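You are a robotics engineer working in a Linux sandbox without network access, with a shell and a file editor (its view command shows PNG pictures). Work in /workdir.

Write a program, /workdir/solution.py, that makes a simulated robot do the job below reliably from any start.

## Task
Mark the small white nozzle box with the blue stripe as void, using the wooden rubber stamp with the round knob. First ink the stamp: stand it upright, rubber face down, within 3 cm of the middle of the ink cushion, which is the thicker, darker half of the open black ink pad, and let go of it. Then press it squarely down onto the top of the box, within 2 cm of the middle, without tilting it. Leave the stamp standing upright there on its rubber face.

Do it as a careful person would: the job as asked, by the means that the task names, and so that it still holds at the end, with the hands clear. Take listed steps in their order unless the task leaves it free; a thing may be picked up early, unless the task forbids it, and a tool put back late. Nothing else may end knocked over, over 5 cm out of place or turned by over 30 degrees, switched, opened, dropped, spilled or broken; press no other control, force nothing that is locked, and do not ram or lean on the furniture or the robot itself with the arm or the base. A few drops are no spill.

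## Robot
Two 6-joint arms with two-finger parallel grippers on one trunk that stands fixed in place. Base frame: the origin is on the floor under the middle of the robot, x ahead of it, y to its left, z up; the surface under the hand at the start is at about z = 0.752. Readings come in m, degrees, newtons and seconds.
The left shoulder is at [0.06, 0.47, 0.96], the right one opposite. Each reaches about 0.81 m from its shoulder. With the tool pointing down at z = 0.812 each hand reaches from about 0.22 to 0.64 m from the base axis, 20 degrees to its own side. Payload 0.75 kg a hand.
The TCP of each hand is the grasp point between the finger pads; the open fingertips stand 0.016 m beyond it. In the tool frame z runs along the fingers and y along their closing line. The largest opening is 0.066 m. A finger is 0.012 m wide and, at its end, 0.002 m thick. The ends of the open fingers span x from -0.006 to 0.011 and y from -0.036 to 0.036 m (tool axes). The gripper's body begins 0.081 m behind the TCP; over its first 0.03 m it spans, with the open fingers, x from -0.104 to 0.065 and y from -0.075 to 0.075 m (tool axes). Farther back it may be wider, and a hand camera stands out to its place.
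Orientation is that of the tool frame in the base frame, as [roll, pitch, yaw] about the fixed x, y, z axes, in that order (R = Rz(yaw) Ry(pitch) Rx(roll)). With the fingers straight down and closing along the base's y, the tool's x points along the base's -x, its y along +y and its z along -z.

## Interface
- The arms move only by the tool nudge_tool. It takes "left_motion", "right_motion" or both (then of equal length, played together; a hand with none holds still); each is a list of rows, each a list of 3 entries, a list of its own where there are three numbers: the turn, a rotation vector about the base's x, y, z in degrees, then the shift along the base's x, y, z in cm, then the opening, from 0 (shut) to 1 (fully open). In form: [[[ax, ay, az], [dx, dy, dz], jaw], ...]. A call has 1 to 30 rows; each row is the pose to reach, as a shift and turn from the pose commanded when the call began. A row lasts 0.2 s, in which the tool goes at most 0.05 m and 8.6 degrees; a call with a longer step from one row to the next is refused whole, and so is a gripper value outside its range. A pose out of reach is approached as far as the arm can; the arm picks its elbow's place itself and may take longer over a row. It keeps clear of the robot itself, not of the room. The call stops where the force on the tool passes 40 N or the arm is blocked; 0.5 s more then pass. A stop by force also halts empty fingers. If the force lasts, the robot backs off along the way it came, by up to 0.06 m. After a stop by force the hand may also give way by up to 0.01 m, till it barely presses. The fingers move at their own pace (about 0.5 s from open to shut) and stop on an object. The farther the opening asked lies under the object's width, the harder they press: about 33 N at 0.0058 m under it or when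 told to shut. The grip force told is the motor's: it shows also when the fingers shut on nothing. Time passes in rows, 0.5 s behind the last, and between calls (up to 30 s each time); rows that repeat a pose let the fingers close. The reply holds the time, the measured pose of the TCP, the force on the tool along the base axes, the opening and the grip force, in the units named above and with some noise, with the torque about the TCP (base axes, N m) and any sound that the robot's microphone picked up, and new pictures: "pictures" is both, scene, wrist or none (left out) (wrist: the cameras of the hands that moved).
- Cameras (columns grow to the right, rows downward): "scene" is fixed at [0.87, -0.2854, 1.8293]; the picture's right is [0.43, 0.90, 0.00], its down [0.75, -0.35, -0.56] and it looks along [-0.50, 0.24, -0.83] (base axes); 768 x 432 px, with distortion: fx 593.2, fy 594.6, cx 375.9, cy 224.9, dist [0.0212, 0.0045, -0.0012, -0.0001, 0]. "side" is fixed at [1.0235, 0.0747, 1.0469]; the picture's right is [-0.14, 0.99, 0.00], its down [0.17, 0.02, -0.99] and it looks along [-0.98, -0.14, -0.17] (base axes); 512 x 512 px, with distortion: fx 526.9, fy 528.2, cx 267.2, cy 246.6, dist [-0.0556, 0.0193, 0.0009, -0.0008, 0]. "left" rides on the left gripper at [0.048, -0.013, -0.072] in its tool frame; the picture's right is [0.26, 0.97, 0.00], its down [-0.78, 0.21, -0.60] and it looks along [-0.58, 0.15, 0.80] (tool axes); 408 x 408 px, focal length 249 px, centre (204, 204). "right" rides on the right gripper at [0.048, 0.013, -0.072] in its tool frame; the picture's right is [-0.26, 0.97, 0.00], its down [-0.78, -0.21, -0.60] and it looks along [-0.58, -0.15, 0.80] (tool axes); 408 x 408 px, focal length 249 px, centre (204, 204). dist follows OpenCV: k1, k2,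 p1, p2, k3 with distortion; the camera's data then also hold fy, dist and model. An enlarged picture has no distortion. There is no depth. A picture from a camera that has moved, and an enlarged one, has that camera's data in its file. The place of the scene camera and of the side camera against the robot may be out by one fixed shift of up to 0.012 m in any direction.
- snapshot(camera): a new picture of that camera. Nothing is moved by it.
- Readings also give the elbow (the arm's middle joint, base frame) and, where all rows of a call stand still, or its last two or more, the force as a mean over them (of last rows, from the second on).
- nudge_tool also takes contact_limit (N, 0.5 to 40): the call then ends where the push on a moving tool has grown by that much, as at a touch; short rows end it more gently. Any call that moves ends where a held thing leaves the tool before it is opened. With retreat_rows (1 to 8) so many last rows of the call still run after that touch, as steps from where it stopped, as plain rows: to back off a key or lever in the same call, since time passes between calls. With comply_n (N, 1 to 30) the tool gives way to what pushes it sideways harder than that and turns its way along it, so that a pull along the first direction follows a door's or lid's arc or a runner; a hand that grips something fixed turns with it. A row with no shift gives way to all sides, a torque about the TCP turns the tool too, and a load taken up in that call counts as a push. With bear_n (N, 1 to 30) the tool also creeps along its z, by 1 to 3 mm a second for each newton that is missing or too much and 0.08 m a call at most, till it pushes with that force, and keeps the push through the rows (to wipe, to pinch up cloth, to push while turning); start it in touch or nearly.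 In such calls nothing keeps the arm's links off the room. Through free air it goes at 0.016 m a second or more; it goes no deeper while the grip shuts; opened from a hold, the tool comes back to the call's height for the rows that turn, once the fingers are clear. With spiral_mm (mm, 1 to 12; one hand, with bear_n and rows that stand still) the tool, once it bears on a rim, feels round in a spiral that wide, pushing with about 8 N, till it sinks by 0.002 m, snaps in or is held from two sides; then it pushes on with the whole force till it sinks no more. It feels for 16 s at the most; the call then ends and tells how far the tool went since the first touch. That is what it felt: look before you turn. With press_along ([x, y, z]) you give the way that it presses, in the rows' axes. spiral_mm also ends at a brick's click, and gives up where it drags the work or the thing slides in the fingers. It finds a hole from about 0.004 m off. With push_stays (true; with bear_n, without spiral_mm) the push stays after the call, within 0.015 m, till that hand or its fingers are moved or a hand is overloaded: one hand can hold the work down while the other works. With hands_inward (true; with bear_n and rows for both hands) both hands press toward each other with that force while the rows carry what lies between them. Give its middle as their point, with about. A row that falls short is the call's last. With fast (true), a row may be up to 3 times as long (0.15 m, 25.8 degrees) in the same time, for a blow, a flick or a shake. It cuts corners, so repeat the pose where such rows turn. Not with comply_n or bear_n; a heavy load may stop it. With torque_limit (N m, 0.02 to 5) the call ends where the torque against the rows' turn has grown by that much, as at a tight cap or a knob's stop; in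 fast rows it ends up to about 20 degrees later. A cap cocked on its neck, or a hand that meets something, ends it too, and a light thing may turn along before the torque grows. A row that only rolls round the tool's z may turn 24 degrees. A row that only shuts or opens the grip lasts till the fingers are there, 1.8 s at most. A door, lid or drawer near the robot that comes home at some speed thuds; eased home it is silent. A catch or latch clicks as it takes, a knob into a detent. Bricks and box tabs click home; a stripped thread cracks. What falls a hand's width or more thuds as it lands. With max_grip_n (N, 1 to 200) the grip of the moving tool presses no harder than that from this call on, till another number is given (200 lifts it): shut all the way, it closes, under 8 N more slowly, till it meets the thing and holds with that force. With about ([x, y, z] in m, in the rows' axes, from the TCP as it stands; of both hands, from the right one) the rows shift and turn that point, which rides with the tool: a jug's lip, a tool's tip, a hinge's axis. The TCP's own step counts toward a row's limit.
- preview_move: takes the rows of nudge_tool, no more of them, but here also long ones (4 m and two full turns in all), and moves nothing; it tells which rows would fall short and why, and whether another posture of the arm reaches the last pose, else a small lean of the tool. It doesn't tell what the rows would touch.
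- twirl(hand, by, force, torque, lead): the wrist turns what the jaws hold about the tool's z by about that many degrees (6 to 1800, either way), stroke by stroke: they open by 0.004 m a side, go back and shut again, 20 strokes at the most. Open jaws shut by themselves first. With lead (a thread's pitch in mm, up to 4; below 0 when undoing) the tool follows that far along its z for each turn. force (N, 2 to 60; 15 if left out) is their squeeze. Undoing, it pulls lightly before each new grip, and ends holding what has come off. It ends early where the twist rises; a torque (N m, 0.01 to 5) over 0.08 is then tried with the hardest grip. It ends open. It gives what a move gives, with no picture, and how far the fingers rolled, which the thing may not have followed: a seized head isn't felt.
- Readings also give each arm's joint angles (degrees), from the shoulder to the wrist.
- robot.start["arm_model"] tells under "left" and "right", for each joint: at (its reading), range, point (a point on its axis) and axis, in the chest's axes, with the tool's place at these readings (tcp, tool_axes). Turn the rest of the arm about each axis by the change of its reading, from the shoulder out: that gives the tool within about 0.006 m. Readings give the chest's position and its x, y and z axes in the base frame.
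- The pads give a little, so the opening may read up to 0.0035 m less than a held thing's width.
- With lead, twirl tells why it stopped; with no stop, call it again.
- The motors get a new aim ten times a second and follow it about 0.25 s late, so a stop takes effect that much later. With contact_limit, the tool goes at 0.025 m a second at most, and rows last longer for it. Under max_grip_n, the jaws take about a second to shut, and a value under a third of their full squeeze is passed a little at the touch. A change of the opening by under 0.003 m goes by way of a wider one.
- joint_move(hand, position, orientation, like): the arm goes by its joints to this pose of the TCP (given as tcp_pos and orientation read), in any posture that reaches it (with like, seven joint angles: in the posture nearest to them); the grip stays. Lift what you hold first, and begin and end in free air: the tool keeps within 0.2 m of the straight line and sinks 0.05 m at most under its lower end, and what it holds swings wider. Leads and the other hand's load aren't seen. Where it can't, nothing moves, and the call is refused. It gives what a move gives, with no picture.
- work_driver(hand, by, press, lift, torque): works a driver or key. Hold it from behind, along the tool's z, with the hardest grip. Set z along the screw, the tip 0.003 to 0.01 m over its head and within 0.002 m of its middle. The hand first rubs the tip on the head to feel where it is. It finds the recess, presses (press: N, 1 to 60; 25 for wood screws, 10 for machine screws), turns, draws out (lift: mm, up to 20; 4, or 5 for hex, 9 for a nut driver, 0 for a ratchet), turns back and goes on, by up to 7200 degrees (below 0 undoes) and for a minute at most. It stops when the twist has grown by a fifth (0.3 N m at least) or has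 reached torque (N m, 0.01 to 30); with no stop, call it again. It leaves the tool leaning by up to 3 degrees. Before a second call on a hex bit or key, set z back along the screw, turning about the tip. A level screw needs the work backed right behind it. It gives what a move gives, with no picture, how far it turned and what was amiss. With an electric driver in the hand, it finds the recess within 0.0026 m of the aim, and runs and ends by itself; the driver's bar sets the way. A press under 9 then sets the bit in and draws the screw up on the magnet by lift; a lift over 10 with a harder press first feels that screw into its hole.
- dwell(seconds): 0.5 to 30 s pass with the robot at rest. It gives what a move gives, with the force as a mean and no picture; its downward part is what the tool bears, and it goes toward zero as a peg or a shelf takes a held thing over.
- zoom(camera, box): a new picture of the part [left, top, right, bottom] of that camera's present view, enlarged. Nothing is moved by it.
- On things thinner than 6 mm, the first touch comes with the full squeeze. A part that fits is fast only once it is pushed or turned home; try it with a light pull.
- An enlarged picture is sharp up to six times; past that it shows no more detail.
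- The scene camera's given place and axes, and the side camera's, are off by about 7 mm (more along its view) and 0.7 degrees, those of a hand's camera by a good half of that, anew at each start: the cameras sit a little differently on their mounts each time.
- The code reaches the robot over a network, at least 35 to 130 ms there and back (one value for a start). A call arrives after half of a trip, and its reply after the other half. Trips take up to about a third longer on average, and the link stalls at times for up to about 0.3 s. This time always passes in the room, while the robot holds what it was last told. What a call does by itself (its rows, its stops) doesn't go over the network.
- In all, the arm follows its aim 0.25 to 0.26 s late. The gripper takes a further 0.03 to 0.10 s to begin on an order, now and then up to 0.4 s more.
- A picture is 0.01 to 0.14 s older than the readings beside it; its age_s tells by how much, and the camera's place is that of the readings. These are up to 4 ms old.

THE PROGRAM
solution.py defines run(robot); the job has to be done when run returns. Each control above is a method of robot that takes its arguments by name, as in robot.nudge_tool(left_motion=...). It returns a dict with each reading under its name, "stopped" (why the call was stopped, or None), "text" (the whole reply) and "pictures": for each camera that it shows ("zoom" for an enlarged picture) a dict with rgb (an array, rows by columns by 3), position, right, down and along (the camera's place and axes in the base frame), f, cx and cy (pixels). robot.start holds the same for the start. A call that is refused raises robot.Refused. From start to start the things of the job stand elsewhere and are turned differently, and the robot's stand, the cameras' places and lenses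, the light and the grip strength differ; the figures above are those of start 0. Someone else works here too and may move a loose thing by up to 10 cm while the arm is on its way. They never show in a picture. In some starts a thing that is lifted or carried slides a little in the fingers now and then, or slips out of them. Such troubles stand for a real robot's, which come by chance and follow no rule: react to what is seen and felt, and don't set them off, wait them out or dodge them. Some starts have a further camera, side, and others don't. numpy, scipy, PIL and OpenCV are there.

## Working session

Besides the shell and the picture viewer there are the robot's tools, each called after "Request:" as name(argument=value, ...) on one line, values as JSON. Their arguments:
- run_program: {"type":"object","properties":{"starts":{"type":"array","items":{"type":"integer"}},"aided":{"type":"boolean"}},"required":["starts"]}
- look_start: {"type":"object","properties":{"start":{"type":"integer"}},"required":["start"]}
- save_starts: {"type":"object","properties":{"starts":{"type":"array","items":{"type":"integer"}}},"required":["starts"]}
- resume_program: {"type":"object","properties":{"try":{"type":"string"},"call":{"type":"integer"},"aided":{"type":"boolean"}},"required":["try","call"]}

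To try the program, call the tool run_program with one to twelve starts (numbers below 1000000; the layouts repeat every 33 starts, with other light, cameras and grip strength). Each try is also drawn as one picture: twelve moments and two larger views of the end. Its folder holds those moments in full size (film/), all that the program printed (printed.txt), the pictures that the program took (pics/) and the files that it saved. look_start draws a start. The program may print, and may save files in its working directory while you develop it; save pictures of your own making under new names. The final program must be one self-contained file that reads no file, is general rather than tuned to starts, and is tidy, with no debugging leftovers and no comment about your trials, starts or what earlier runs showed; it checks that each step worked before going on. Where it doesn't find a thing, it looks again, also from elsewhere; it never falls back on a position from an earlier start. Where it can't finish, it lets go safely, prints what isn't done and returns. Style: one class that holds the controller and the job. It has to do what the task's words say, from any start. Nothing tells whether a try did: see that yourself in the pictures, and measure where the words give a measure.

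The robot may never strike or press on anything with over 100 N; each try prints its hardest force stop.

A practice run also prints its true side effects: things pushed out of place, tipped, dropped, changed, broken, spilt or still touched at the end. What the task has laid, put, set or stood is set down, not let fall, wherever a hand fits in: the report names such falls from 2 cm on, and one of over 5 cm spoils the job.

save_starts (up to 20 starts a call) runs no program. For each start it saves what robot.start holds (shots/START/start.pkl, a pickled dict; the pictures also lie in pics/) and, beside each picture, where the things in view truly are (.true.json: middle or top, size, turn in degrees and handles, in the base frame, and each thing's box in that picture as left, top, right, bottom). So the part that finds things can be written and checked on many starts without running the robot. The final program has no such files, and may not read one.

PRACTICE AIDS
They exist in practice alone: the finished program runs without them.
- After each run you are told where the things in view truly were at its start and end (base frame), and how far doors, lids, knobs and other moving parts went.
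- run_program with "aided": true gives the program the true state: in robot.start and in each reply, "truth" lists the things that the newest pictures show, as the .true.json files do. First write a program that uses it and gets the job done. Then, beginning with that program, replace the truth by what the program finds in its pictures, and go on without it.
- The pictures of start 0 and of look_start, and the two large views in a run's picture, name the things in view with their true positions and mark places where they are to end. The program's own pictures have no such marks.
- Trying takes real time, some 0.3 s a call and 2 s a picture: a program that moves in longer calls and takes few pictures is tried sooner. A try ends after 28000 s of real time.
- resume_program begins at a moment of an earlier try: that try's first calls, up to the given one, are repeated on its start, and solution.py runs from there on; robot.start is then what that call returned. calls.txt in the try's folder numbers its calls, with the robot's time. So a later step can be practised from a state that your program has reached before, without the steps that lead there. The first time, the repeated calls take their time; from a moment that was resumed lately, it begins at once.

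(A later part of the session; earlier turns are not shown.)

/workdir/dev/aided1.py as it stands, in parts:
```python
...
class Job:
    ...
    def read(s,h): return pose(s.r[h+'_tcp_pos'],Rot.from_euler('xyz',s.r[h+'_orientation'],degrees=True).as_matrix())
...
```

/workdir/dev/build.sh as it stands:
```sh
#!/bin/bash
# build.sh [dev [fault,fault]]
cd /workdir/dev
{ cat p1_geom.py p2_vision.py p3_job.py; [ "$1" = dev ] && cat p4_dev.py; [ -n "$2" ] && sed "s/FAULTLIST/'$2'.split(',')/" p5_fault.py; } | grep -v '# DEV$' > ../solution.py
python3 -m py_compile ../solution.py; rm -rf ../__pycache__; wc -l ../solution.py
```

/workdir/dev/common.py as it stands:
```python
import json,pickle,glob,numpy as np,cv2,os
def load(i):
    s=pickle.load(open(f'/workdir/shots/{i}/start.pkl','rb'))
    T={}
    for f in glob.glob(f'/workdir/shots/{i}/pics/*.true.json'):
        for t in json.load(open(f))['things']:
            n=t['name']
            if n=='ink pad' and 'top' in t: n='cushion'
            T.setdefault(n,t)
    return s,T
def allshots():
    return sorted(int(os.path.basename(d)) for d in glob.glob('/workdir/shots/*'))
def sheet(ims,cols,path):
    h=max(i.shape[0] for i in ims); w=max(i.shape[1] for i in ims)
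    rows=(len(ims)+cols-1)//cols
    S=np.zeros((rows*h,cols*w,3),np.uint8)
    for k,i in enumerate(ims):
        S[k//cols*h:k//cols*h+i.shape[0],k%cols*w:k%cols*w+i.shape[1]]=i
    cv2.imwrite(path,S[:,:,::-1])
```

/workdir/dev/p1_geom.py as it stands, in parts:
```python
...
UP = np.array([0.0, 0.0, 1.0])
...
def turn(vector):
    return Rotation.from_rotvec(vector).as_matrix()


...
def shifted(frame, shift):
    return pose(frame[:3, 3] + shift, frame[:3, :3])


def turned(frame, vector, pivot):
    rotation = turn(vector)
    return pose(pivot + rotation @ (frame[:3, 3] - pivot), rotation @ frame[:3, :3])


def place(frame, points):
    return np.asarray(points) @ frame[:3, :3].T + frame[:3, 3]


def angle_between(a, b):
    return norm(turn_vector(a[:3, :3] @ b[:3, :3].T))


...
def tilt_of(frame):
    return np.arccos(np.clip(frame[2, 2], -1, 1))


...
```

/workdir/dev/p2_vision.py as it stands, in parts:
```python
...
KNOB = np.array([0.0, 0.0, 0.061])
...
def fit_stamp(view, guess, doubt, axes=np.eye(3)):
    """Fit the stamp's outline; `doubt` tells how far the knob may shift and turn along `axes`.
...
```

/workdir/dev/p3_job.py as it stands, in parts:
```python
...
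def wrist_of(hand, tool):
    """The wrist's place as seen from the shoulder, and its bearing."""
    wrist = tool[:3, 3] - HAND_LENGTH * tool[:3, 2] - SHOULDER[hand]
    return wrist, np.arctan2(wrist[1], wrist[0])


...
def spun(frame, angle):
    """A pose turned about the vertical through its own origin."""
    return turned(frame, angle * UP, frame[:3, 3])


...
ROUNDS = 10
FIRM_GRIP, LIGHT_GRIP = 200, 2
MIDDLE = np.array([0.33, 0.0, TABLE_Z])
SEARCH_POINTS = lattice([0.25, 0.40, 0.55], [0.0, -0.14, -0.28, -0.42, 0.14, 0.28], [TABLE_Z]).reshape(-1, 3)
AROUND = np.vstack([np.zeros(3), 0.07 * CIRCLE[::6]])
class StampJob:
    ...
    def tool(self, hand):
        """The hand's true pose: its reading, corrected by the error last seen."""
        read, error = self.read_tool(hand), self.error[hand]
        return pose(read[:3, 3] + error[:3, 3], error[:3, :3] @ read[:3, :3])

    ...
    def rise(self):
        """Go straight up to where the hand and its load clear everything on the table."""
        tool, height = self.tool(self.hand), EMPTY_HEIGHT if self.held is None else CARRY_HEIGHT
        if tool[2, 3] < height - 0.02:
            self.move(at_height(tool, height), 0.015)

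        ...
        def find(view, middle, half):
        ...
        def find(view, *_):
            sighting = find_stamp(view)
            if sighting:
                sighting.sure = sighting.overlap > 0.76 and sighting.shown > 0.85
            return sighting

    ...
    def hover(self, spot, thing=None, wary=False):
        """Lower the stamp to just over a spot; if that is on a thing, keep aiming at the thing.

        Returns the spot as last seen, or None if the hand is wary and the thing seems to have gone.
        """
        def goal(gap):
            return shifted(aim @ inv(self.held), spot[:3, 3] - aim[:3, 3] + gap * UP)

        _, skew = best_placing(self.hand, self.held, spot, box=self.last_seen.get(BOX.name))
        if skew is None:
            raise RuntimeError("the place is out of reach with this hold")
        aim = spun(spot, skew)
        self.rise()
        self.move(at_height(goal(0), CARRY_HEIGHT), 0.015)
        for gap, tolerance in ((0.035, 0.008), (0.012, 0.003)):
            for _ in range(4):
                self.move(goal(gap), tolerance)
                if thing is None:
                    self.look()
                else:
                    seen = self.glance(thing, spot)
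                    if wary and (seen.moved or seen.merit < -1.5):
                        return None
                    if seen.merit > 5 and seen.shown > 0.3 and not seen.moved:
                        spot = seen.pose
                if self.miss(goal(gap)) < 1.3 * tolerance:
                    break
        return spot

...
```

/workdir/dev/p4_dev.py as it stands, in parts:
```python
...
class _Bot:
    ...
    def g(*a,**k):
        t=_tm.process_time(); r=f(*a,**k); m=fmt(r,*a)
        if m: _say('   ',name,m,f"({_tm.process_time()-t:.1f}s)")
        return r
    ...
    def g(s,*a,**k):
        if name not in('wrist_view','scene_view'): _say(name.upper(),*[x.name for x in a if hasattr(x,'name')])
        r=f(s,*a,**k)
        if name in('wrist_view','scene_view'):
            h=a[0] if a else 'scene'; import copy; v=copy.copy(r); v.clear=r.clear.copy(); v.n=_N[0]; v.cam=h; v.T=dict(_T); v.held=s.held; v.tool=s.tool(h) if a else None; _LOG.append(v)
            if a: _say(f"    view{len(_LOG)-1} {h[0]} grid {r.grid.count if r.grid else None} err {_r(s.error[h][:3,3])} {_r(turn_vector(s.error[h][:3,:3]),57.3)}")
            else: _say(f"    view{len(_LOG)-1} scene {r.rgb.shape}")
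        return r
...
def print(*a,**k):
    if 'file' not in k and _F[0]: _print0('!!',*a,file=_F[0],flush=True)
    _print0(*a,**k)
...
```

```bash
cd /workdir; python3 - <<'E'
import glob,re,json,numpy as np
for f in sorted(glob.glob('runs/0*/trace.txt')):
    st=int(re.search(r'start(\d+)',f)[1]); k=st%33
    T=None
    for j in glob.glob(f'shots/{k}/pics/*.true.json'):
        J=json.load(open(j)); J=J if isinstance(J,list) else J.get('things',J)
        for t in J:
            if t['name']=='rubber stamp': T=np.array(t['centre'][:2])*1000
    s=open(f).read(); i=s.find('PICK')
    m=re.search(r'fit_stamp \[(-?\d+),(-?\d+),(\d+)\]',s[i:]) if i>0 else None
    if m and T is not None: print(st,int(np.hypot(int(m[1])-T[0],int(m[2])-T[1])),end='; ')
E
ls runs/018_start9913; head -5 runs/018_start9913/calls.txt | cut -c1-200
```

```text
0 9; 0 8; 100 3; 101 5; 102 7; 103 5; 104 2; 105 6; 106 8; 107 4; 108 4; 109 8; 110 7; 111 3; 112 3; 117 4; 139 9; 144 4; 169 6; 132 5; 133 4; 134 5; 135 5; 0 7; 3 6; 132 6; 133 4; 135 5; 137 3; 132 5; 137 2; 138 3; 140 4; 141 5; 142 5; 141 6; 142 6; 143 6; 145 3; 165007 9; 297012 5; 33004 5; 660016 2; 990018 3; 9913 2; 199 4; 203 1; 206 4; 208 6; 213 78; 215 3; calls.txt
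film
film.png
pics
printed.txt
solution.py
trace.txt
views.pkl
1 6.2 s nudge_tool
2 9.0 s nudge_tool
3 9.0 s zoom
4 16.8 s nudge_tool
5 17.6 s nudge_tool
```

```bash
cd /workdir; python3 - <<'E'
p='dev/p3_job.py'; s=open(p).read()
def rep(a,b):
    global s
    assert s.count(a)==1,(a,s.count(a)); s=s.replace(a,b)
rep('''            return shifted(aim @ inv(self.held), spot[:3, 3] - aim[:3, 3] + gap * UP)
''','''            return shifted(aim @ inv(self.held), spot[:3, 3] - aim[:3, 3] + gap * UP - CREEP * outward)
''')
rep('''        aim = spun(spot, skew)
        self.rise()
''','''        aim = spun(spot, skew)
        outward = turn(wrist_of(self.hand, aim @ inv(self.held))[1] * UP)[:, 0]
        self.rise()
''')
rep('''FIRM_GRIP, LIGHT_GRIP = 200, 2
''','''FIRM_GRIP, LIGHT_GRIP = 200, 2
CREEP = 0.003  # how far the soft joints carry the hand outward as it bears down
''')
open(p,'w').write(s)
E
dev/build.sh dev topple,topple,drop
```

```text
1216 ../solution.py
```

Request:
run_program(starts=[231,233,237,240,242,245], aided=true)

```text
start 231: the program ran to its end; ended at 325 s after 129 calls; force stops 0; side effects: none; picture: runs/020_start231/film.png
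truly, at the start (base frame, m): rubber stamp middle [0.39, 0.2, 0.791], turned -90.0 degrees; ink pad top [0.377, 0.015, 0.766], turned 117.0 degrees; nozzle box middle [0.391, -0.207, 0.777], turned -44.0 degrees; ink pad middle [0.345, -0.001, 0.76], turned 117.0 degrees; probe switch middle [0.44, 0.308, 0.789], turned to -0.0 degrees (shut 0.0, open 60.0); laser height probe middle [0.495, 0.308, 0.767], turned 0.0 degrees; pendant stop button middle [0.56, 0.371, 0.836], slid to 0.0 (shut 0.0, open 0.006); pendant enabling button middle [0.505, 0.395, 0.796], slid to -0.0 (shut 0.0, open 0.003)
truly, at the end (base frame, m): rubber stamp middle [0.393, -0.203, 0.841], turned -54.0 degrees; ink pad top [0.378, 0.015, 0.766], turned 116.0 degrees; nozzle box middle [0.391, -0.207, 0.777], turned -44.0 degrees; GAS key middle [0.453, 0.529, 0.812], slid to -0.0 (shut 0.0, open 0.002); CLEAR key middle [0.436, 0.551, 0.812], slid to -0.0 (shut 0.0, open 0.002); HOLD key middle [0.471, 0.506, 0.812], slid to -0.0 (shut 0.0, open 0.002); RUN key middle [0.488, 0.484, 0.812], slid to -0.0 (shut 0.0, open 0.002); probe switch middle [0.44, 0.308, 0.789], turned to -0.0 degrees (shut 0.0, open 60.0); DEL key middle [0.476, 0.547, 0.812], slid to -0.0 (shut 0.0, open 0.002); REC key middle [0.494, 0.524, 0.812], slid to -0.0 (shut 0.0, open 0.002); pendant enabling button middle [0.505, 0.395, 0.796], slid to -0.0 (shut 0.0, open 0.003); SPEED key middle [0.511, 0.502, 0.812], slid to -0.0 (shut 0.0, open 0.002); pendant stop button middle [0.56, 0.371, 0.836], slid to 0.0 (shut 0.0, open 0.006); X plus key middle [0.517, 0.542, 0.812], slid to -0.0 (shut 0.0, open 0.002); RESET key middle [0.534, 0.52, 0.812], slid to -0.0 (shut 0.0, open 0.002); laser height probe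 middle [0.495, 0.308, 0.767], turned 0.0 degrees
truly, parts that move: probe switch turns from 0 (shut) to 60 (open) degrees: -0 at the start, -0 to -0 on the way, -0 at the end; pendant stop button slides from 0 (shut) to 6 (open) mm: 0 at the start, 0 to 0 on the way, 0 at the end; pendant enabling button slides from 0 (shut) to 3 (open) mm: -0 at the start, -0 to -0 on the way, -0 at the end; GAS key slides from 0 (shut) to 2 (open) mm: -0 at the start, -0 to -0 on the way, -0 at the end; CLEAR key slides from 0 (shut) to 2 (open) mm: -0 at the start, -0 to -0 on the way, -0 at the end; HOLD key slides from 0 (shut) to 2 (open) mm: -0 at the start, -0 to -0 on the way, -0 at the end; RUN key slides from 0 (shut) to 2 (open) mm: -0 at the start, -0 to -0 on the way, -0 at the end; DEL key slides from 0 (shut) to 2 (open) mm: -0 at the start, -0 to -0 on the way, -0 at the end
FAULT drop 1
Setback: the stamp left the fingers
calls 129 views 47 cpu 74

start 233: the program ran to its end; ended at 217 s after 90 calls; force stops 0; side effects: none; picture: runs/020_start233/film.png
truly, at the start (base frame, m): rubber stamp middle [0.342, -0.037, 0.791], turned -90.0 degrees; ink pad top [0.484, -0.118, 0.766], turned -110.0 degrees; nozzle box middle [0.295, -0.247, 0.777], turned 94.0 degrees; probe switch middle [0.44, 0.181, 0.789], turned to -0.0 degrees (shut 0.0, open 60.0); laser height probe middle [0.496, 0.181, 0.767], turned 0.0 degrees; ink pad middle [0.518, -0.13, 0.76], turned -110.0 degrees; clear spatter guard middle [0.667, -0.4, 0.787], turned -90.0 degrees; pendant stop button middle [0.561, 0.371, 0.836], slid to 0.0 (shut 0.0, open 0.006); pendant enabling button middle [0.505, 0.395, 0.796], slid to -0.0 (shut 0.0, open 0.003)
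truly, at the end (base frame, m): rubber stamp middle [0.296, -0.245, 0.841], turned -84.0 degrees; ink pad top [0.484, -0.118, 0.766], turned -110.0 degrees; nozzle box middle [0.295, -0.247, 0.777], turned 94.0 degrees; GAS key middle [0.453, 0.529, 0.812], slid to -0.0 (shut 0.0, open 0.002); CLEAR key middle [0.436, 0.551, 0.812], slid to -0.0 (shut 0.0, open 0.002); HOLD key middle [0.471, 0.506, 0.812], slid to -0.0 (shut 0.0, open 0.002); RUN key middle [0.489, 0.484, 0.812], slid to -0.0 (shut 0.0, open 0.002); DEL key middle [0.476, 0.547, 0.812], slid to -0.0 (shut 0.0, open 0.002); HOME key middle [0.459, 0.569, 0.812], slid to -0.0 (shut 0.0, open 0.002); REC key middle [0.494, 0.524, 0.812], slid to -0.0 (shut 0.0, open 0.002); pendant enabling button middle [0.505, 0.395, 0.796], slid to -0.0 (shut 0.0, open 0.003); SPEED key middle [0.511, 0.502, 0.812], slid to -0.0 (shut 0.0, open 0.002); pendant stop button middle [0.561, 0.371, 0.836], slid to 0.0 (shut 0.0, open 0.006); Y plus key middle [0.499, 0.564, 0.812], slid to -0.0 (shut 0.0, open 0.002); Z plus key middle [0.482, 0.587, 0.812], slid to -0.0 (shut 0.0, open 0.002); X plus key middle [0.517, 0.542, 0.812], slid to -0.0 (shut 0.0, open 0.002)
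truly, parts that move: probe switch turns from 0 (shut) to 60 (open) degrees: -0 at the start, -0 to -0 on the way, -0 at the end; pendant stop button slides from 0 (shut) to 6 (open) mm: 0 at the start, 0 to 0 on the way, 0 at the end; pendant enabling button slides from 0 (shut) to 3 (open) mm: -0 at the start, -0 to -0 on the way, -0 at the end; GAS key slides from 0 (shut) to 2 (open) mm: -0 at the start, -0 to -0 on the way, -0 at the end; CLEAR key slides from 0 (shut) to 2 (open) mm: -0 at the start, -0 to -0 on the way, -0 at the end; HOLD key slides from 0 (shut) to 2 (open) mm: -0 at the start, -0 to -0 on the way, -0 at the end; RUN key slides from 0 (shut) to 2 (open) mm: -0 at the start, -0 to -0 on the way, -0 at the end; DEL key slides from 0 (shut) to 2 (open) mm: -0 at the start, -0 to -0 on the way, -0 at the end
FAULT drop 0
Setback: the stamp left the fingers
calls 90 views 34 cpu 63

start 237: the program ran to its end; ended at 432 s after 143 calls; force stops 0; side effects: stamp tipped; stamp was dropped, not set down; stamp was not pressed home; picture: runs/020_start237/film.png
truly, at the start (base frame, m): rubber stamp middle [0.515, -0.063, 0.791], turned -90.0 degrees; ink pad top [0.305, -0.098, 0.766], turned 178.0 degrees; nozzle box middle [0.402, -0.353, 0.777], turned -14.0 degrees; CLEAR key middle [0.486, 0.501, 0.812], slid to -0.0 (shut 0.0, open 0.002); HOME key middle [0.509, 0.519, 0.812], slid to -0.0 (shut 0.0, open 0.002); Z plus key middle [0.531, 0.537, 0.812], slid to -0.0 (shut 0.0, open 0.002); GAS key middle [0.503, 0.479, 0.812], slid to -0.0 (shut 0.0, open 0.002); DEL key middle [0.526, 0.497, 0.812], slid to -0.0 (shut 0.0, open 0.002); Z minus key middle [0.554, 0.555, 0.812], slid to -0.0 (shut 0.0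, open 0.002); Y plus key middle [0.549, 0.515, 0.812], slid to -0.0 (shut 0.0, open 0.002); Y minus key middle [0.572, 0.532, 0.812], slid to -0.0 (shut 0.0, open 0.002); HOLD key middle [0.521, 0.456, 0.812], slid to -0.0 (shut 0.0, open 0.002); REC key middle [0.544, 0.474, 0.812], slid to -0.0 (shut 0.0, open 0.002); X plus key middle [0.567, 0.492, 0.812], slid to -0.0 (shut 0.0, open 0.002); X minus key middle [0.589, 0.51, 0.812], slid to -0.0 (shut 0.0, open 0.002); RUN key middle [0.538, 0.434, 0.812], slid to -0.0 (shut 0.0, open 0.002)
truly, at the end (base frame, m): rubber stamp middle [0.218, -0.158, 0.77], turned 147.0 degrees; ink pad top [0.307, -0.096, 0.766], turned 177.0 degrees; nozzle box middle [0.402, -0.353, 0.777], turned -14.0 degrees; CLEAR key middle [0.486, 0.501, 0.812], slid to -0.0 (shut 0.0, open 0.002); GAS key middle [0.503, 0.479, 0.812], slid to -0.0 (shut 0.0, open 0.002); HOLD key middle [0.521, 0.456, 0.812], slid to -0.0 (shut 0.0, open 0.002); HOME key middle [0.509, 0.519, 0.812], slid to -0.0 (shut 0.0, open 0.002); DEL key middle [0.526, 0.497, 0.812], slid to -0.0 (shut 0.0, open 0.002); RUN key middle [0.538, 0.434, 0.812], slid to -0.0 (shut 0.0, open 0.002); REC key middle [0.544, 0.474, 0.812], slid to -0.0 (shut 0.0, open 0.002); Z plus key middle [0.531, 0.537, 0.812], slid to -0.0 (shut 0.0, open 0.002); SPEED key middle [0.561, 0.452, 0.812], slid to -0.0 (shut 0.0, open 0.002); Y plus key middle [0.549, 0.515, 0.812], slid to -0.0 (shut 0.0, open 0.002); X plus key middle [0.567, 0.492, 0.812], slid to -0.0 (shut 0.0, open 0.002); pendant enabling button middle [0.555, 0.345, 0.796], slid to -0.0 (shut 0.0, open 0.003); Z minus key middle [0.554, 0.555, 0.812], slid to -0.0 (shut 0.0, open 0.002)
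truly, parts that move: CLEAR key slides from 0 (shut) to 2 (open) mm: -0 at the start, -0 to -0 on the way, -0 at the end; HOME key slides from 0 (shut) to 2 (open) mm: -0 at the start, -0 to -0 on the way, -0 at the end; Z plus key slides from 0 (shut) to 2 (open) mm: -0 at the start, -0 to -0 on the way, -0 at the end; GAS key slides from 0 (shut) to 2 (open) mm: -0 at the start, -0 to -0 on the way, -0 at the end; DEL key slides from 0 (shut) to 2 (open) mm: -0 at the start, -0 to -0 on the way, -0 at the end; Z minus key slides from 0 (shut) to 2 (open) mm: -0 at the start, -0 to -0 on the way, -0 at the end; Y plus key slides from 0 (shut) to 2 (open) mm: -0 at the start, -0 to -0 on the way, -0 at the end; Y minus key slides from 0 (shut) to 2 (open) mm: -0 at the start, -0 to -0 on the way, -0 at the end
FAULT topple 1
Setback: the stamp left the fingers
Setback: the hands cannot bring the stamp to the ink cushion
Setback: the hands cannot bring the stamp to the ink cushion
Setback: the hands cannot bring the stamp to the ink cushion
Setback: the hands cannot bring the stamp to the ink cushion
Setback: the hands cannot bring the stamp to the ink cushion
Setback: the hands cannot bring the stamp to the ink cushion
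Setback: the hands cannot bring the stamp to the ink cushion
Setback: the hands cannot bring the stamp to the ink cushion
Not done: the stamp has not been pressed onto the ink cushion.
Not done: the stamp has not been pressed onto the nozzle box.
calls 143 views 57 cpu 120

start 240: the program ran to its end; ended at 220 s after 99 calls; force stops 0; side effects: none; picture: runs/020_start240/film.png
truly, at the start (base frame, m): rubber stamp middle [0.351, 0.085, 0.791], turned -90.0 degrees; ink pad top [0.447, -0.23, 0.766], turned -36.0 degrees; nozzle box middle [0.443, -0.408, 0.777], turned 155.0 degrees; ink pad middle [0.468, -0.2, 0.76], turned -36.0 degrees; probe switch middle [0.44, 0.148, 0.789], turned to -0.0 degrees (shut 0.0, open 60.0); clear spatter guard middle [0.667, -0.35, 0.787], turned -90.0 degrees; laser height probe middle [0.495, 0.148, 0.767], turned 0.0 degrees
truly, at the end (base frame, m): rubber stamp middle [0.439, -0.405, 0.841], turned -26.0 degrees; ink pad top [0.447, -0.229, 0.766], turned -36.0 degrees; nozzle box middle [0.443, -0.408, 0.777], turned 155.0 degrees; ink pad middle [0.468, -0.2, 0.76], turned -36.0 degrees; probe switch middle [0.44, 0.148, 0.789], turned to -0.0 degrees (shut 0.0, open 60.0); laser height probe middle [0.495, 0.148, 0.767], turned 0.0 degrees
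truly, parts that move: probe switch turns from 0 (shut) to 60 (open) degrees: -0 at the start, -0 to -0 on the way, -0 at the end; pendant stop button slides from 0 (shut) to 6 (open) mm: 0 at the start, 0 to 0 on the way, 0 at the end; pendant mode switch turns from 0 (shut) to 60 (open) degrees: 0 at the start, 0 to 0 on the way, 0 at the end; monitor power button slides from 0 (shut) to 2 (open) mm: -0 at the start, -0 to -0 on the way, -0 at the end; vise screw turns from 0 (shut) to 360 (open) degrees: 0 at the start, 0 to 0 on the way, 0 at the end; HOLD key slides from 0 (shut) to 2 (open) mm: -0 at the start, -0 to -0 on the way, -0 at the end; RUN key slides from 0 (shut) to 2 (open) mm: -0 at the start, -0 to -0 on the way, -0 at the end; pendant enabling button slides from 0 (shut) to 3 (open) mm: -0 at the start, -0 to -0 on the way, -0 at the end
FAULT drop 0
Setback: the stamp left the fingers
calls 99 views 37 cpu 51

start 242: the program ran to its end; ended at 230 s after 96 calls; force stops 0; side effects: none; picture: runs/020_start242/film.png
truly, at the start (base frame, m): rubber stamp middle [0.435, 0.083, 0.791], turned -90.0 degrees; ink pad top [0.353, -0.001, 0.766], turned 112.0 degrees; nozzle box middle [0.358, -0.207, 0.777], turned 114.0 degrees; ink pad middle [0.319, -0.014, 0.76], turned 112.0 degrees; probe switch middle [0.443, 0.27, 0.789], turned to -0.0 degrees (shut 0.0, open 60.0); laser height probe middle [0.499, 0.27, 0.767], turned 0.0 degrees; clear spatter guard middle [0.717, -0.35, 0.787], turned -90.0 degrees
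truly, at the end (base frame, m): rubber stamp middle [0.359, -0.206, 0.841], turned -64.0 degrees; ink pad top [0.353, -0.001, 0.766], turned 112.0 degrees; nozzle box middle [0.358, -0.207, 0.777], turned 114.0 degrees; probe switch middle [0.443, 0.27, 0.789], turned to -0.0 degrees (shut 0.0, open 60.0); GAS key middle [0.503, 0.579, 0.812], slid to -0.0 (shut 0.0, open 0.002); HOLD key middle [0.521, 0.556, 0.812], slid to -0.0 (shut 0.0, open 0.002); CLEAR key middle [0.486, 0.601, 0.812], slid to -0.0 (shut 0.0, open 0.002); RUN key middle [0.539, 0.534, 0.812], slid to -0.0 (shut 0.0, open 0.002); pendant enabling button middle [0.555, 0.445, 0.796], slid to -0.0 (shut 0.0, open 0.003); pendant stop button middle [0.611, 0.421, 0.836], slid to 0.0 (shut 0.0, open 0.006); DEL key middle [0.526, 0.597, 0.812], slid to -0.0 (shut 0.0, open 0.002); REC key middle [0.544, 0.574, 0.812], slid to -0.0 (shut 0.0, open 0.002); laser height probe middle [0.499, 0.27, 0.767], turned 0.0 degrees; HOME key middle [0.509, 0.619, 0.812], slid to -0.0 (shut 0.0, open 0.002); SPEED key middle [0.561, 0.552, 0.812], slid to -0.0 (shut 0.0, open 0.002); Y plus key middle [0.549, 0.614, 0.812], slid to -0.0 (shut 0.0, open 0.002)
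truly, parts that move: probe switch turns from 0 (shut) to 60 (open) degrees: -0 at the start, -0 to -0 on the way, -0 at the end; GAS key slides from 0 (shut) to 2 (open) mm: -0 at the start, -0 to -0 on the way, -0 at the end; HOLD key slides from 0 (shut) to 2 (open) mm: -0 at the start, -0 to -0 on the way, -0 at the end; CLEAR key slides from 0 (shut) to 2 (open) mm: -0 at the start, -0 to -0 on the way, -0 at the end; RUN key slides from 0 (shut) to 2 (open) mm: -0 at the start, -0 to -0 on the way, -0 at the end; pendant enabling button slides from 0 (shut) to 3 (open) mm: -0 at the start, -0 to -0 on the way, -0 at the end; DEL key slides from 0 (shut) to 2 (open) mm: -0 at the start, -0 to -0 on the way, -0 at the end; REC key slides from 0 (shut) to 2 (open) mm: -0 at the start, -0 to -0 on the way, -0 at the end
FAULT drop 0
Setback: the stamp left the fingers
calls 96 views 34 cpu 49

start 245: the program ran to its end; ended at 500 s after 265 calls; force stops 0; side effects: stamp tipped; stamp was not pressed home; picture: runs/020_start245/film.png
truly, at the start (base frame, m): rubber stamp middle [0.392, -0.02, 0.791], turned -90.0 degrees; ink pad top [0.283, -0.201, 0.766], turned -117.0 degrees; nozzle box middle [0.475, -0.378, 0.777], turned -112.0 degrees; probe switch middle [0.44, 0.082, 0.789], turned to -0.0 degrees (shut 0.0, open 60.0); laser height probe middle [0.495, 0.082, 0.767], turned 0.0 degrees; ink pad middle [0.315, -0.218, 0.76], turned -117.0 degrees; clear spatter guard middle [0.667, -0.45, 0.787], turned -90.0 degrees; pendant stop button middle [0.56, 0.321, 0.836], slid to 0.0 (shut 0.0, open 0.006)
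truly, at the end (base frame, m): rubber stamp middle [0.235, -0.183, 0.774], turned 69.0 degrees; ink pad top [0.282, -0.201, 0.766], turned -117.0 degrees; nozzle box middle [0.475, -0.378, 0.777], turned -112.0 degrees; pendant stop button middle [0.56, 0.321, 0.836], slid to 0.0 (shut 0.0, open 0.006); ink pad middle [0.314, -0.217, 0.76], turned -117.0 degrees; teach pendant middle [0.506, 0.489, 0.785], turned -142.0 degrees; pendant mode switch middle [0.651, 0.388, 0.826], turned to 0.0 degrees (shut 0.0, open 60.0)
truly, parts that move: probe switch turns from 0 (shut) to 60 (open) degrees: -0 at the start, -0 to -0 on the way, -0 at the end; pendant stop button slides from 0 (shut) to 6 (open) mm: 0 at the start, 0 to 0 on the way, 0 at the end; pendant mode switch turns from 0 (shut) to 60 (open) degrees: 0 at the start, 0 to 0 on the way, 0 at the end; RUN key slides from 0 (shut) to 2 (open) mm: -0 at the start, -0 to -0 on the way, -0 at the end; SPEED key slides from 0 (shut) to 2 (open) mm: -0 at the start, -0 to -0 on the way, -0 at the end; X plus key slides from 0 (shut) to 2 (open) mm: -0 at the start, -0 to -0 on the way, -0 at the end; pendant enabling button slides from 0 (shut) to 3 (open) mm: -0 at the start, -0 to -0 on the way, -0 at the end; RESET key slides from 0 (shut) to 2 (open) mm: -0 at the start, -0 to -0 on the way, -0 at the end
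FAULT drop 0
Setback: the stamp left the fingers
Setback: the right hand was stopped in row 3 (right hand): the held thing left the tool; the commanded pose is now the measured one
Setback: the stamp left the fingers
Setback: the stamp does not stand on the middle of the ink cushion
Setback: the hand does not get to the knob
Setback: the hand does not get to the knob
Setback: the hand does not get to the knob
Setback: the hand does not get to the knob
Setback: the hand does not get to the knob
Setback: the hand does not get to the knob
Not done: the stamp has not been pressed onto the ink cushion.
Not done: the stamp has not been pressed onto the nozzle box.
calls 265 views 76 cpu 116
```

```bash
cd /workdir; awk '/left the fingers/{c++} c>=1' runs/020_start245/trace.txt | grep -v "^    view\|n1 d\[0,0,0\]" | cut -c1-165 | head -130
```

```text
!! Setback: the stamp left the fingers
ADVANCE
LET_GO
  #26 t63.1 r n3 d[0,0,0] -> [382,-238,938] F[13,9,0] w65.9 g0   {'max_grip_n': 200}
  #27 t64.5 r n4 d[0,0,25] -> [380,-239,958] F[-1,0,-10] w65.9 g0   
SEEK_FLAT ink cushion
  #28 t67.7 r n13 d[-118,38,5] -> [267,-200,970] F[8,8,-1] w65.9 g0   
    find_stamp [359,-210,788] y144 t94.9 ov0.89 sh1.00 TRUE [331,-182,784] y142.0 t97 (3.8s)
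    find_flat ion h0.15 [279,-206,766] y-115 t0.0 m13.6 sh0.85 TRUE [283,-201,766] y-117.0 tNone (0.7s)
SEEK_STAMP
  #30 t75.9 r n8 d[135,-16,-6] -> [398,-216,969] F[-16,-11,-5] w65.9 g0   
    find_stamp [359,-211,792] y143 t96.1 ov0.89 sh1.00 TRUE [331,-182,784] y142.0 t97 (2.8s)
    best_grasp right head-37 lean0 to [279,-206,766] y-115 t0.0 (0.1s)
PICK
  #32 t84.6 r n19 d[-80,45,-6] -> [322,-171,955] F[10,12,0] w65.9 g0   
  #33 t86.2 r n5 d[-4,0,-60] -> [318,-172,908] F[3,4,7] w65.9 g0   
    fit_stamp [358,-210,791] y143 t96.0 ov0.91 sh1.00 TRUE [331,-182,784] y142.0 t97 (0.3s)
  #35 t89.6 r n6 d[-2,4,-74] -> [314,-168,834] F[2,2,6] w65.9 g0   
    fit_stamp [358,-210,789] y143 t96.0 ov0.92 sh1.00 TRUE [331,-182,784] y142.0 t97 (0.5s)
  #37 t92.8 r n4 d[1,-1,-41] -> [315,-167,792] F[2,4,7] w65.9 g0   
    fit_stamp [358,-211,788] y142 t95.8 ov0.92 sh1.00 TRUE [331,-182,784] y142.0 t97 (0.4s)
  #39 t99.4 r n10 d[0,0,0] -> [313,-169,790] F[-2,-1,4] w30.9 g3   {'max_grip_n': 2}
SWING_UPRIGHT
  #40 t106.1 r n30 d[0,0,105] -> [311,-173,880] F[-2,-3,-9] w30.2 g0   {'max_grip_n': 2}
  #41 t107.2 r n15 d[0,0,0] -> [312,-172,882] F[-1,0,0] w15.3 g0 stopped in row 3 (right hand): the held thing left the tool; the commanded pose is now the measured 
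!! Setback: the right hand was stopped in row 3 (right hand): the held thing left the tool; the commanded pose is now the measured one
ADVANCE
SET_DOWN
HOVER
  #42 t108.8 r n5 d[0,0,36] -> [310,-174,907] F[-2,-1,-10] w0.6 g0   
!! Setback: the stamp left the fingers
ADVANCE
LET_GO
  #43 t110.4 r n3 d[0,0,0] -> [310,-174,908] F[-2,-2,-8] w65.9 g0   {'max_grip_n': 200}
  #44 t112.0 r n5 d[0,0,55] -> [311,-173,962] F[-2,1,-9] w65.9 g0   
SEEK_FLAT ink cushion
  #45 t116.9 r n21 d[-51,-26,1] -> [265,-196,971] F[11,11,1] w65.9 g0   
    find_stamp [283,-52,767] y-26 t89.8 ov0.79 sh0.38 TRUE [251,-65,768] y115.0 t89 (3.3s)
    find_flat ion h0.15 [279,-206,766] y-115 t0.0 m22.7 sh1.00 TRUE [282,-201,766] y-117.0 tNone (0.7s)
SEEK_STAMP
  #47 t123.9 r n5 d[27,41,-8] -> [288,-159,969] F[-8,-13,-2] w65.9 g0   
    find_stamp [284,-52,766] y-2 t89.6 ov0.87 sh0.74 TRUE [251,-65,768] y115.0 t89 (1.5s)
  #49 t128.9 r n7 d[-22,113,-5] -> [269,-45,960] F[-8,-19,-5] w65.9 g0   
    find_stamp [283,-53,768] y99 t91.0 ov0.86 sh1.00 TRUE [251,-65,768] y115.0 t89 (1.7s)
    best_grasp right head25 lean15 to [279,-206,766] y-115 t0.0 (0.1s)
PICK
  #51 t135.3 r n13 d[-10,-14,3] -> [257,-58,965] F[-8,-12,-3] w65.9 g0   
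  #52 t137.3 r n7 d[2,-1,-94] -> [260,-56,875] F[2,4,6] w65.9 g0   
    fit_stamp [283,-53,767] y99 t91.3 ov0.86 sh1.00 TRUE [251,-65,768] y115.0 t89 (0.3s)
  #54 t140.4 r n5 d[-15,-9,-63] -> [247,-68,811] F[4,4,5] w65.9 g0   
    fit_stamp [283,-53,766] y100 t91.1 ov0.89 sh1.00 TRUE [251,-65,768] y115.0 t89 (0.3s)
  #56 t143.1 r n4 d[-10,-2,-38] -> [237,-70,774] F[2,5,5] w65.9 g0   
    fit_stamp [283,-53,766] y101 t90.6 ov0.89 sh1.00 TRUE [251,-65,768] y115.0 t89 (0.6s)
  #58 t149.6 r n10 d[0,0,0] -> [235,-71,772] F[0,0,4] w30.9 g3   {'max_grip_n': 2}
SWING_UPRIGHT
  #59 t156.2 r n30 d[0,0,105] -> [232,-75,858] F[-1,-3,-10] w30.9 g2   {'max_grip_n': 2}
  #60 t159.8 r n15 d[0,0,0] -> [233,-75,860] F[-1,1,-8] w30.9 g2   
  #61 t161.0 r n3 d[0,0,0] -> [233,-74,862] F[-2,-5,-8] w29.9 g21   {'max_grip_n': 200}
    fit_stamp [233,-81,798] y-66 t2.0 ov0.81 sh0.69 TRUE [242,-73,841] y116.0 t31 (0.5s)
  #63 t164.5 r n6 d[0,0,55] -> [234,-72,914] F[-1,-3,-10] w29.9 g21   
STAMP_ON ink cushion
FIND_AGAIN ink cushion
  #64 t166.5 r n7 d[68,-8,4] -> [302,-77,933] F[-14,-19,-5] w29.9 g21   
    fit_stamp [302,-80,868] y-63 t2.3 ov0.82 sh0.67 TRUE [309,-74,911] y121.0 t32 (0.3s)
    find_flat ion h0.01 [279,-206,766] y-115 t0.0 m18.9 sh1.00 TRUE [282,-201,766] y-117.0 tNone (0.1s)
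    find_flat ion h0.13 [279,-206,766] y-115 t0.0 m18.9 sh1.00 TRUE [282,-201,766] y-117.0 tNone (0.5s)
HOVER ink cushion
  #66 t171.8 r n13 d[-24,-124,-16] -> [279,-201,913] F[12,12,-1] w29.9 g21   
  #67 t173.6 r n6 d[-1,0,-47] -> [279,-199,876] F[2,2,6] w29.9 g21   
  #68 t174.8 r n3 d[-1,-2,-10] -> [277,-201,865] F[0,1,5] w29.9 g21   
    fit_stamp [277,-208,800] y-118 t1.5 ov0.82 sh0.67 TRUE [285,-205,842] y67.0 t31 (0.2s)
    find_flat ion h0.01 [279,-203,766] y-115 t0.0 m13.6 sh0.26 TRUE [282,-201,766] y-117.0 tNone (0.1s)
    find_flat ion h0.13 [279,-203,766] y-115 t0.0 m13.6 sh0.26 TRUE [282,-201,766] y-117.0 tNone (0.5s)
  #70 t178.2 r n4 d[2,-1,-22] -> [280,-202,844] F[2,2,5] w29.9 g20   
    fit_stamp [279,-210,778] y-117 t0.8 ov0.82 sh0.67 TRUE [287,-207,821] y68.0 t30 (0.2s)
    find_flat ion h0.01 [279,-206,766] y-115 t0.0 m13.3 sh0.30 TRUE [282,-201,766] y-117.0 tNone (0.1s)
    find_flat ion h0.13 [279,-206,766] y-115 t0.0 m13.3 sh0.30 TRUE [282,-201,766] y-117.0 tNone (0.5s)
PRESS
  #72 t183.8 r n15 d[0,0,0] -> [280,-201,828] F[0,2,10] w29.9 g21   {'bear_n': 6, 'press_along': [0, 0, -1]}
    fit_stamp [279,-207,763] y-118 t0.6 ov0.79 sh0.67 TRUE [288,-205,806] y67.0 t32 (0.2s)
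LET_GO
  #74 t186.6 r n3 d[0,0,0] -> [280,-202,825] F[2,4,6] w66.0 g0   {'max_grip_n': 200}
  #75 t188.2 r n5 d[20,-9,67] -> [293,-216,879] F[-3,0,-10] w66.0 g0   
  #76 t190.0 r n6 d[0,0,84] -> [297,-212,963] F[-1,0,-10] w66.0 g0   
SEEK_STAMP
  #77 t194.8 r n21 d[-35,11,0] -> [266,-201,968] F[8,11,2] w66.0 g0   
    find_stamp [267,-201,784] y70 t109.7 ov0.84 sh1.00 TRUE [235,-183,774] y69.0 t107 (3.3s)
    find_flat ion h0.12 [279,-207,766] y-115 t0.0 m13.3 sh0.72 TRUE [282,-201,766] y-117.0 tNone (0.9s)
!! Setback: the stamp does not stand on the middle of the ink cushion
ADVANCE
LET_GO
SEEK_FLAT ink cushion
  #79 t201.6 r n3 d[-4,2,-4] -> [262,-200,964] F[10,11,2] w66.0 g0   
    find_stamp [267,-200,782] y73 t108.4 ov0.83 sh1.00 TRUE [235,-183,774] y69.0 t107 (3.2s)
    find_flat ion h0.15 [279,-206,766] y-120 t0.0 m14.1 sh0.72 TRUE [282,-201,766] y-117.0 tNone (0.5s)
SEEK_STAMP
  #81 t207.8 r n3 d[-12,5,-1] -> [250,-196,964] F[9,12,2] w66.0 g0   
    find_stamp [267,-201,782] y65 t107.5 ov0.84 sh1.00 TRUE [235,-183,774] y69.0 t107 (3.0s)
    best_grasp right head159 lean0 to [279,-206,766] y-120 t0.0 (0.0s)
PICK
  #83 t217.4 r n24 d[-39,24,0] -> [209,-173,968] F[-6,-13,-6] w66.0 g0   
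  #84 t219.5 r n7 d[2,1,-95] -> [213,-168,876] F[2,2,7] w66.0 g0   
    fit_stamp [269,-198,783] y65 t107.9 ov0.82 sh0.95 TRUE [235,-183,774] y69.0 t107 (0.4s)
  #86 t222.2 r n5 d[1,-2,-62] -> [213,-170,819] F[3,3,5] w66.0 g0   
    fit_stamp [268,-199,783] y67 t107.9 ov0.80 sh0.91 TRUE [235,-183,774] y69.0 t107 (0.3s)
  #88 t224.2 r n4 d[0,0,-44] -> [212,-170,818] F[2,2,5] w66.0 g0   
  #89 t225.0 r n4 d[0,0,-44] -> [212,-170,818] F[2,2,6] w66.0 g0   
  #90 t225.8 r n4 d[0,0,-44] -> [212,-171,818] F[2,2,5] w66.0 g0   
  #91 t226.7 r n4 d[0,0,-44] -> [212,-171,818] F[2,2,6] w66.0 g0   
    fit_stamp [268,-199,783] y67 t107.8 ov0.80 sh0.90 TRUE [235,-183,774] y69.0 t107 (0.3s)
  #93 t228.8 r n4 d[0,1,-43] -> [212,-171,817] F[1,0,5] w66.0 g0   
  #94 t229.6 r n4 d[1,1,-43] -> [212,-171,817] F[0,0,5] w66.0 g0   
  #95 t230.4 r n4 d[1,1,-43] -> [212,-171,817] F[0,0,4] w66.0 g0   
  #96 t231.2 r n4 d[1,1,-43] -> [212,-172,817] F[-1,-1,5] w66.0 g0   
    fit_stamp [268,-199,783] y68 t107.7 ov0.80 sh0.90 TRUE [235,-183,774] y69.0 t107 (0.3s)
  #98 t233.3 r n4 d[1,1,-43] -> [212,-172,817] F[-1,-1,4] w66.0 g0   
  #99 t234.2 r n4 d[1,2,-42] -> [212,-172,816] F[0,-1,4] w66.0 g0   
  #100 t235.0 r n4 d[1,2,-42] -> [211,-172,816] F[1,-1,4] w66.0 g0   
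  #101 t235.8 r n4 d[1,2,-42] -> [211,-172,816] F[0,0,4] w66.0 g0   
    fit_stamp [268,-199,783] y68 t107.7 ov0.80 sh0.90 TRUE [235,-183,774] y69.0 t107 (0.3s)
  #103 t237.8 r n4 d[1,2,-42] -> [211,-172,816] F[0,-1,3] w66.0 g0   
  #104 t238.6 r n4 d[1,2,-42] -> [211,-172,816] F[0,-1,3] w66.0 g0   
  #105 t239.4 r n4 d[1,2,-42] -> [211,-172,816] F[0,-1,3] w66.0 g0   
  #106 t240.2 r n4 d[1,2,-42] -> [211,-172,816] F[-1,-2,3] w66.0 g0   
    fit_stamp [268,-200,783] y66 t107.4 ov0.81 sh0.90 TRUE [235,-183,774] y69.0 t107 (0.3s)
!! Setback: the hand does not get to the knob
ADVANCE
LET_GO
  #108 t243.3 r n6 d[0,0,70] -> [210,-175,875] F[-2,-2,-10] w66.0 g0   
  #109 t245.1 r n6 d[0,0,89] -> [211,-172,964] F[-1,-1,-10] w66.0 g0   
```

```bash
cd /workdir/dev; cat > t_slide.py <<'E'
from common import *
from p2_vision import *
import glob,re
for f in sorted(glob.glob('../runs/0*/views.pkl')):
    try: V=pickle.load(open(f,'rb'))
    except Exception as e: print(f,'ERR'); continue
    out=[]; prev=None
    for v in V:
        h=getattr(v,'held',None)
        if h is not None and prev is not None and not np.allclose(h,prev):
            out.append(f"{1000*norm(place(h,KNOB)-place(prev,KNOB)):.0f}mm/{np.degrees(angle_between(h,prev)):.0f}d")
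        prev=h
    W=[float(x) for x in re.findall(r' w(2\d\.\d) g[1-9]\d',open(f.replace('views.pkl','trace.txt')).read())]
    print(f[8:-10].replace('_start',':'),' '.join(out),f'w{np.ptp(W):.1f}' if W else '',end=' | ')
E
OMP_NUM_THREADS=1 python3 t_slide.py
```

```text
007:0   | 008:0 1mm/2d  | 009:100   | 009:101   | 009:102 3mm/4d  | 009:103 2mm/4d 3mm/2d  | 009:104   | 009:105 2mm/3d 2mm/2d  | 010:106   | 010:107   | 010:108   | 010:109   | 010:110   | 010:111 3mm/1d 2mm/1d 3mm/1d  | 010:112 1mm/2d  | 010:136   | 011:117 3mm/2d 4mm/4d  | 011:139 2mm/3d  | 011:144 2mm/2d  | 011:169 2mm/5d  | 012:132   | 012:133   | 012:134   | 012:135 3mm/3d 0mm/3d 2mm/3d  | 014:0 1mm/5d 5mm/11d 5mm/33d 6mm/13d 4mm/6d 2mm/3d  | 014:3   | 015:132   | 015:133   | 015:135   | 015:137   | 016:132   | 016:137   | 016:138   | 016:140 2mm/5d  | 016:141 7mm/13d 0mm/4d  | 016:142 6mm/13d  | 017:141 7mm/14d 9mm/14d 2mm/2d w1.2 | 017:142  w0.9 | 017:143 7mm/38d 1mm/6d 1mm/4d w1.5 | 017:145 6mm/10d 10mm/29d 4mm/12d 2mm/8d 2mm/7d 2mm/4d 3mm/5d 3mm/7d 2mm/5d w3.3 | 018:165007  w0.5 | 018:297012  w1.9 | 018:33004  w0.9 | 018:660016 4mm/3d w0.4 | 018:990018 2mm/8d 2mm/4d 4mm/4d 2mm/3d w1.1 | 018:9913 2mm/3d w1.4 | 019:199 2mm/2d w0.9 | 019:203  w1.3 | 019:206  w0.6 | 019:208  w1.1 | 019:213 3mm/3d w2.9 | 019:215  w1.5 | 020:231 3mm/31d 1mm/5d 0mm/3d w0.5 | 020:233  w1.1 | 020:237 1mm/3d w0.5 | 020:240  w1.1 | 020:242  w0.8 | 020:245 6mm/3d w2.4 | 
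```

```bash
cd /workdir/dev; cat > t_hold.py <<'E'
from common import *
from p2_vision import *
import glob,sys
out=[]
for f in sorted(sum([glob.glob(f'../runs/{r}_*/views.pkl') for r in sys.argv[2:]],[])):
    V=pickle.load(open(f,'rb'))
    for k,v in enumerate(V):
        if v.held is None or v.cam=='scene' or 'rubber stamp' not in v.T: continue
        t=v.T['rubber stamp']; R=[]
        for sw in (0,-.4,.4,-.8,.8):
            g=turned(v.held,[0,sw,0],place(v.held,KNOB))
            ft=fit_stamp(v,v.tool@g,[0.004,0.0005,0.004,0.08,0.08,0.08],v.tool[:3,:3])
            R.append((ft.overlap,ft.shown,np.degrees(tilt_of(ft.pose)),1000*norm(place(ft.pose,.039*UP)-t['centre'])))
        out.append((f[8:-10],k,t.get('tilt'),np.array(R)))
pickle.dump(out,open(sys.argv[1],'wb'))
E
(OMP_NUM_THREADS=1 python3 t_hold.py h1.pkl 020 014 & OMP_NUM_THREADS=1 python3 t_hold.py h2.pkl 017 019; wait); python3 - <<'E'
import pickle,numpy as np
O=pickle.load(open('/workdir/dev/h1.pkl','rb'))+pickle.load(open('/workdir/dev/h2.pkl','rb'))
print(len(O), np.percentile([o[3][0,0] for o in O],[1,5,25,50,75]))
for n,k,t,R in O:
    b=R[:,0].argmax()
    if abs(R[0,2]-(t or 0))>7 or (abs(R[b,2]-R[0,2])>7): print(n,k,'true',t,' '.join(f'{r[0]:.2f}/{r[1]:.2f}/{r[2]:.0f}' for r in R))
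E
```

```text
218 [0.58324847 0.77688716 0.8894147  0.89952937 0.9093727 ]
014_start0 21 true 43 0.79/0.88/64 0.91/0.92/47 0.63/0.70/97 0.91/0.91/39 0.60/0.48/112
014_start0 22 true 13 0.63/0.97/56 0.79/0.94/31 0.51/0.96/89 0.91/0.90/17 0.55/0.83/111
014_start0 23 true 4 0.78/0.95/18 0.88/0.90/6 0.61/0.99/41 0.90/0.86/3 0.46/0.99/82
014_start0 24 true 4 0.84/0.93/12 0.87/0.89/2 0.71/0.98/28 0.89/0.86/5 0.54/0.99/55
014_start0 25 true 4 0.86/0.92/9 0.88/0.88/2 0.76/0.96/21 0.78/0.83/9 0.59/0.99/45
020_start231 30 true 42 0.57/0.83/14 0.70/0.71/29 0.36/0.94/13 0.80/0.62/43 0.30/0.95/43
020_start231 31 true 15 0.76/0.68/7 0.78/0.62/21 0.67/0.79/7 0.63/0.69/40 0.46/0.93/28
020_start245 22 true 31 0.81/0.69/2 0.90/0.67/30 0.76/0.77/11 0.90/0.70/36 0.53/0.93/32
020_start245 23 true 32 0.82/0.67/2 0.90/0.66/30 0.77/0.76/10 0.90/0.70/38 0.54/0.91/30
020_start245 24 true 31 0.82/0.67/1 0.90/0.66/30 0.77/0.76/10 0.91/0.69/37 0.54/0.91/31
020_start245 25 true 30 0.82/0.67/1 0.90/0.66/28 0.77/0.76/11 0.91/0.69/36 0.55/0.91/31
020_start245 26 true 32 0.79/0.67/1 0.86/0.66/30 0.75/0.76/12 0.88/0.70/38 0.55/0.91/32
017_start141 34 true 22 0.80/0.69/12 0.85/0.60/21 0.50/0.88/11 0.78/0.58/42 0.35/0.95/41
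017_start141 35 true 18 0.88/0.84/12 0.56/0.63/30 0.90/0.89/21 0.72/0.67/47 0.80/0.95/34
017_start143 27 true 50 0.43/0.89/12 0.70/0.73/35 0.33/0.95/18 0.82/0.62/48 0.33/0.96/49
017_start143 28 true 53 0.44/0.89/16 0.70/0.72/39 0.33/0.95/15 0.81/0.62/51 0.34/0.97/48
017_start143 29 true 14 0.81/0.68/3 0.81/0.59/18 0.67/0.78/13 0.77/0.65/33 0.44/0.94/34
017_start143 30 true 12 0.82/0.65/3 0.80/0.61/23 0.74/0.75/9 0.72/0.66/37 0.49/0.91/31
017_start145 19 true 49 0.76/0.83/29 0.68/0.66/23 0.85/0.78/39 0.67/0.54/46 0.91/0.75/48
017_start145 20 true 46 0.72/0.68/13 0.63/0.81/8 0.81/0.48/31 0.62/0.60/46 0.87/0.48/44
017_start145 21 true 47 0.76/0.54/21 0.69/0.73/11 0.85/0.46/37 0.57/0.67/38 0.80/0.41/49
017_start145 22 true 49 0.77/0.44/26 0.72/0.62/14 0.85/0.44/41 0.67/0.73/16 0.77/0.24/63
017_start145 23 true 49 0.78/0.43/30 0.75/0.54/17 0.83/0.43/45 0.71/0.66/16 0.77/0.19/68
017_start145 24 true 50 0.78/0.45/32 0.76/0.53/19 0.82/0.47/47 0.73/0.65/16 0.79/0.20/68
017_start145 25 true 51 0.81/0.48/38 0.77/0.52/21 0.81/0.38/55 0.75/0.65/15 0.79/0.20/69
017_start145 26 true 52 0.80/0.50/43 0.76/0.54/25 0.82/0.33/59 0.76/0.65/16 0.80/0.23/72
017_start145 27 true 52 0.82/0.55/48 0.78/0.53/32 0.83/0.33/61 0.77/0.65/17 0.00/0.16/85
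```

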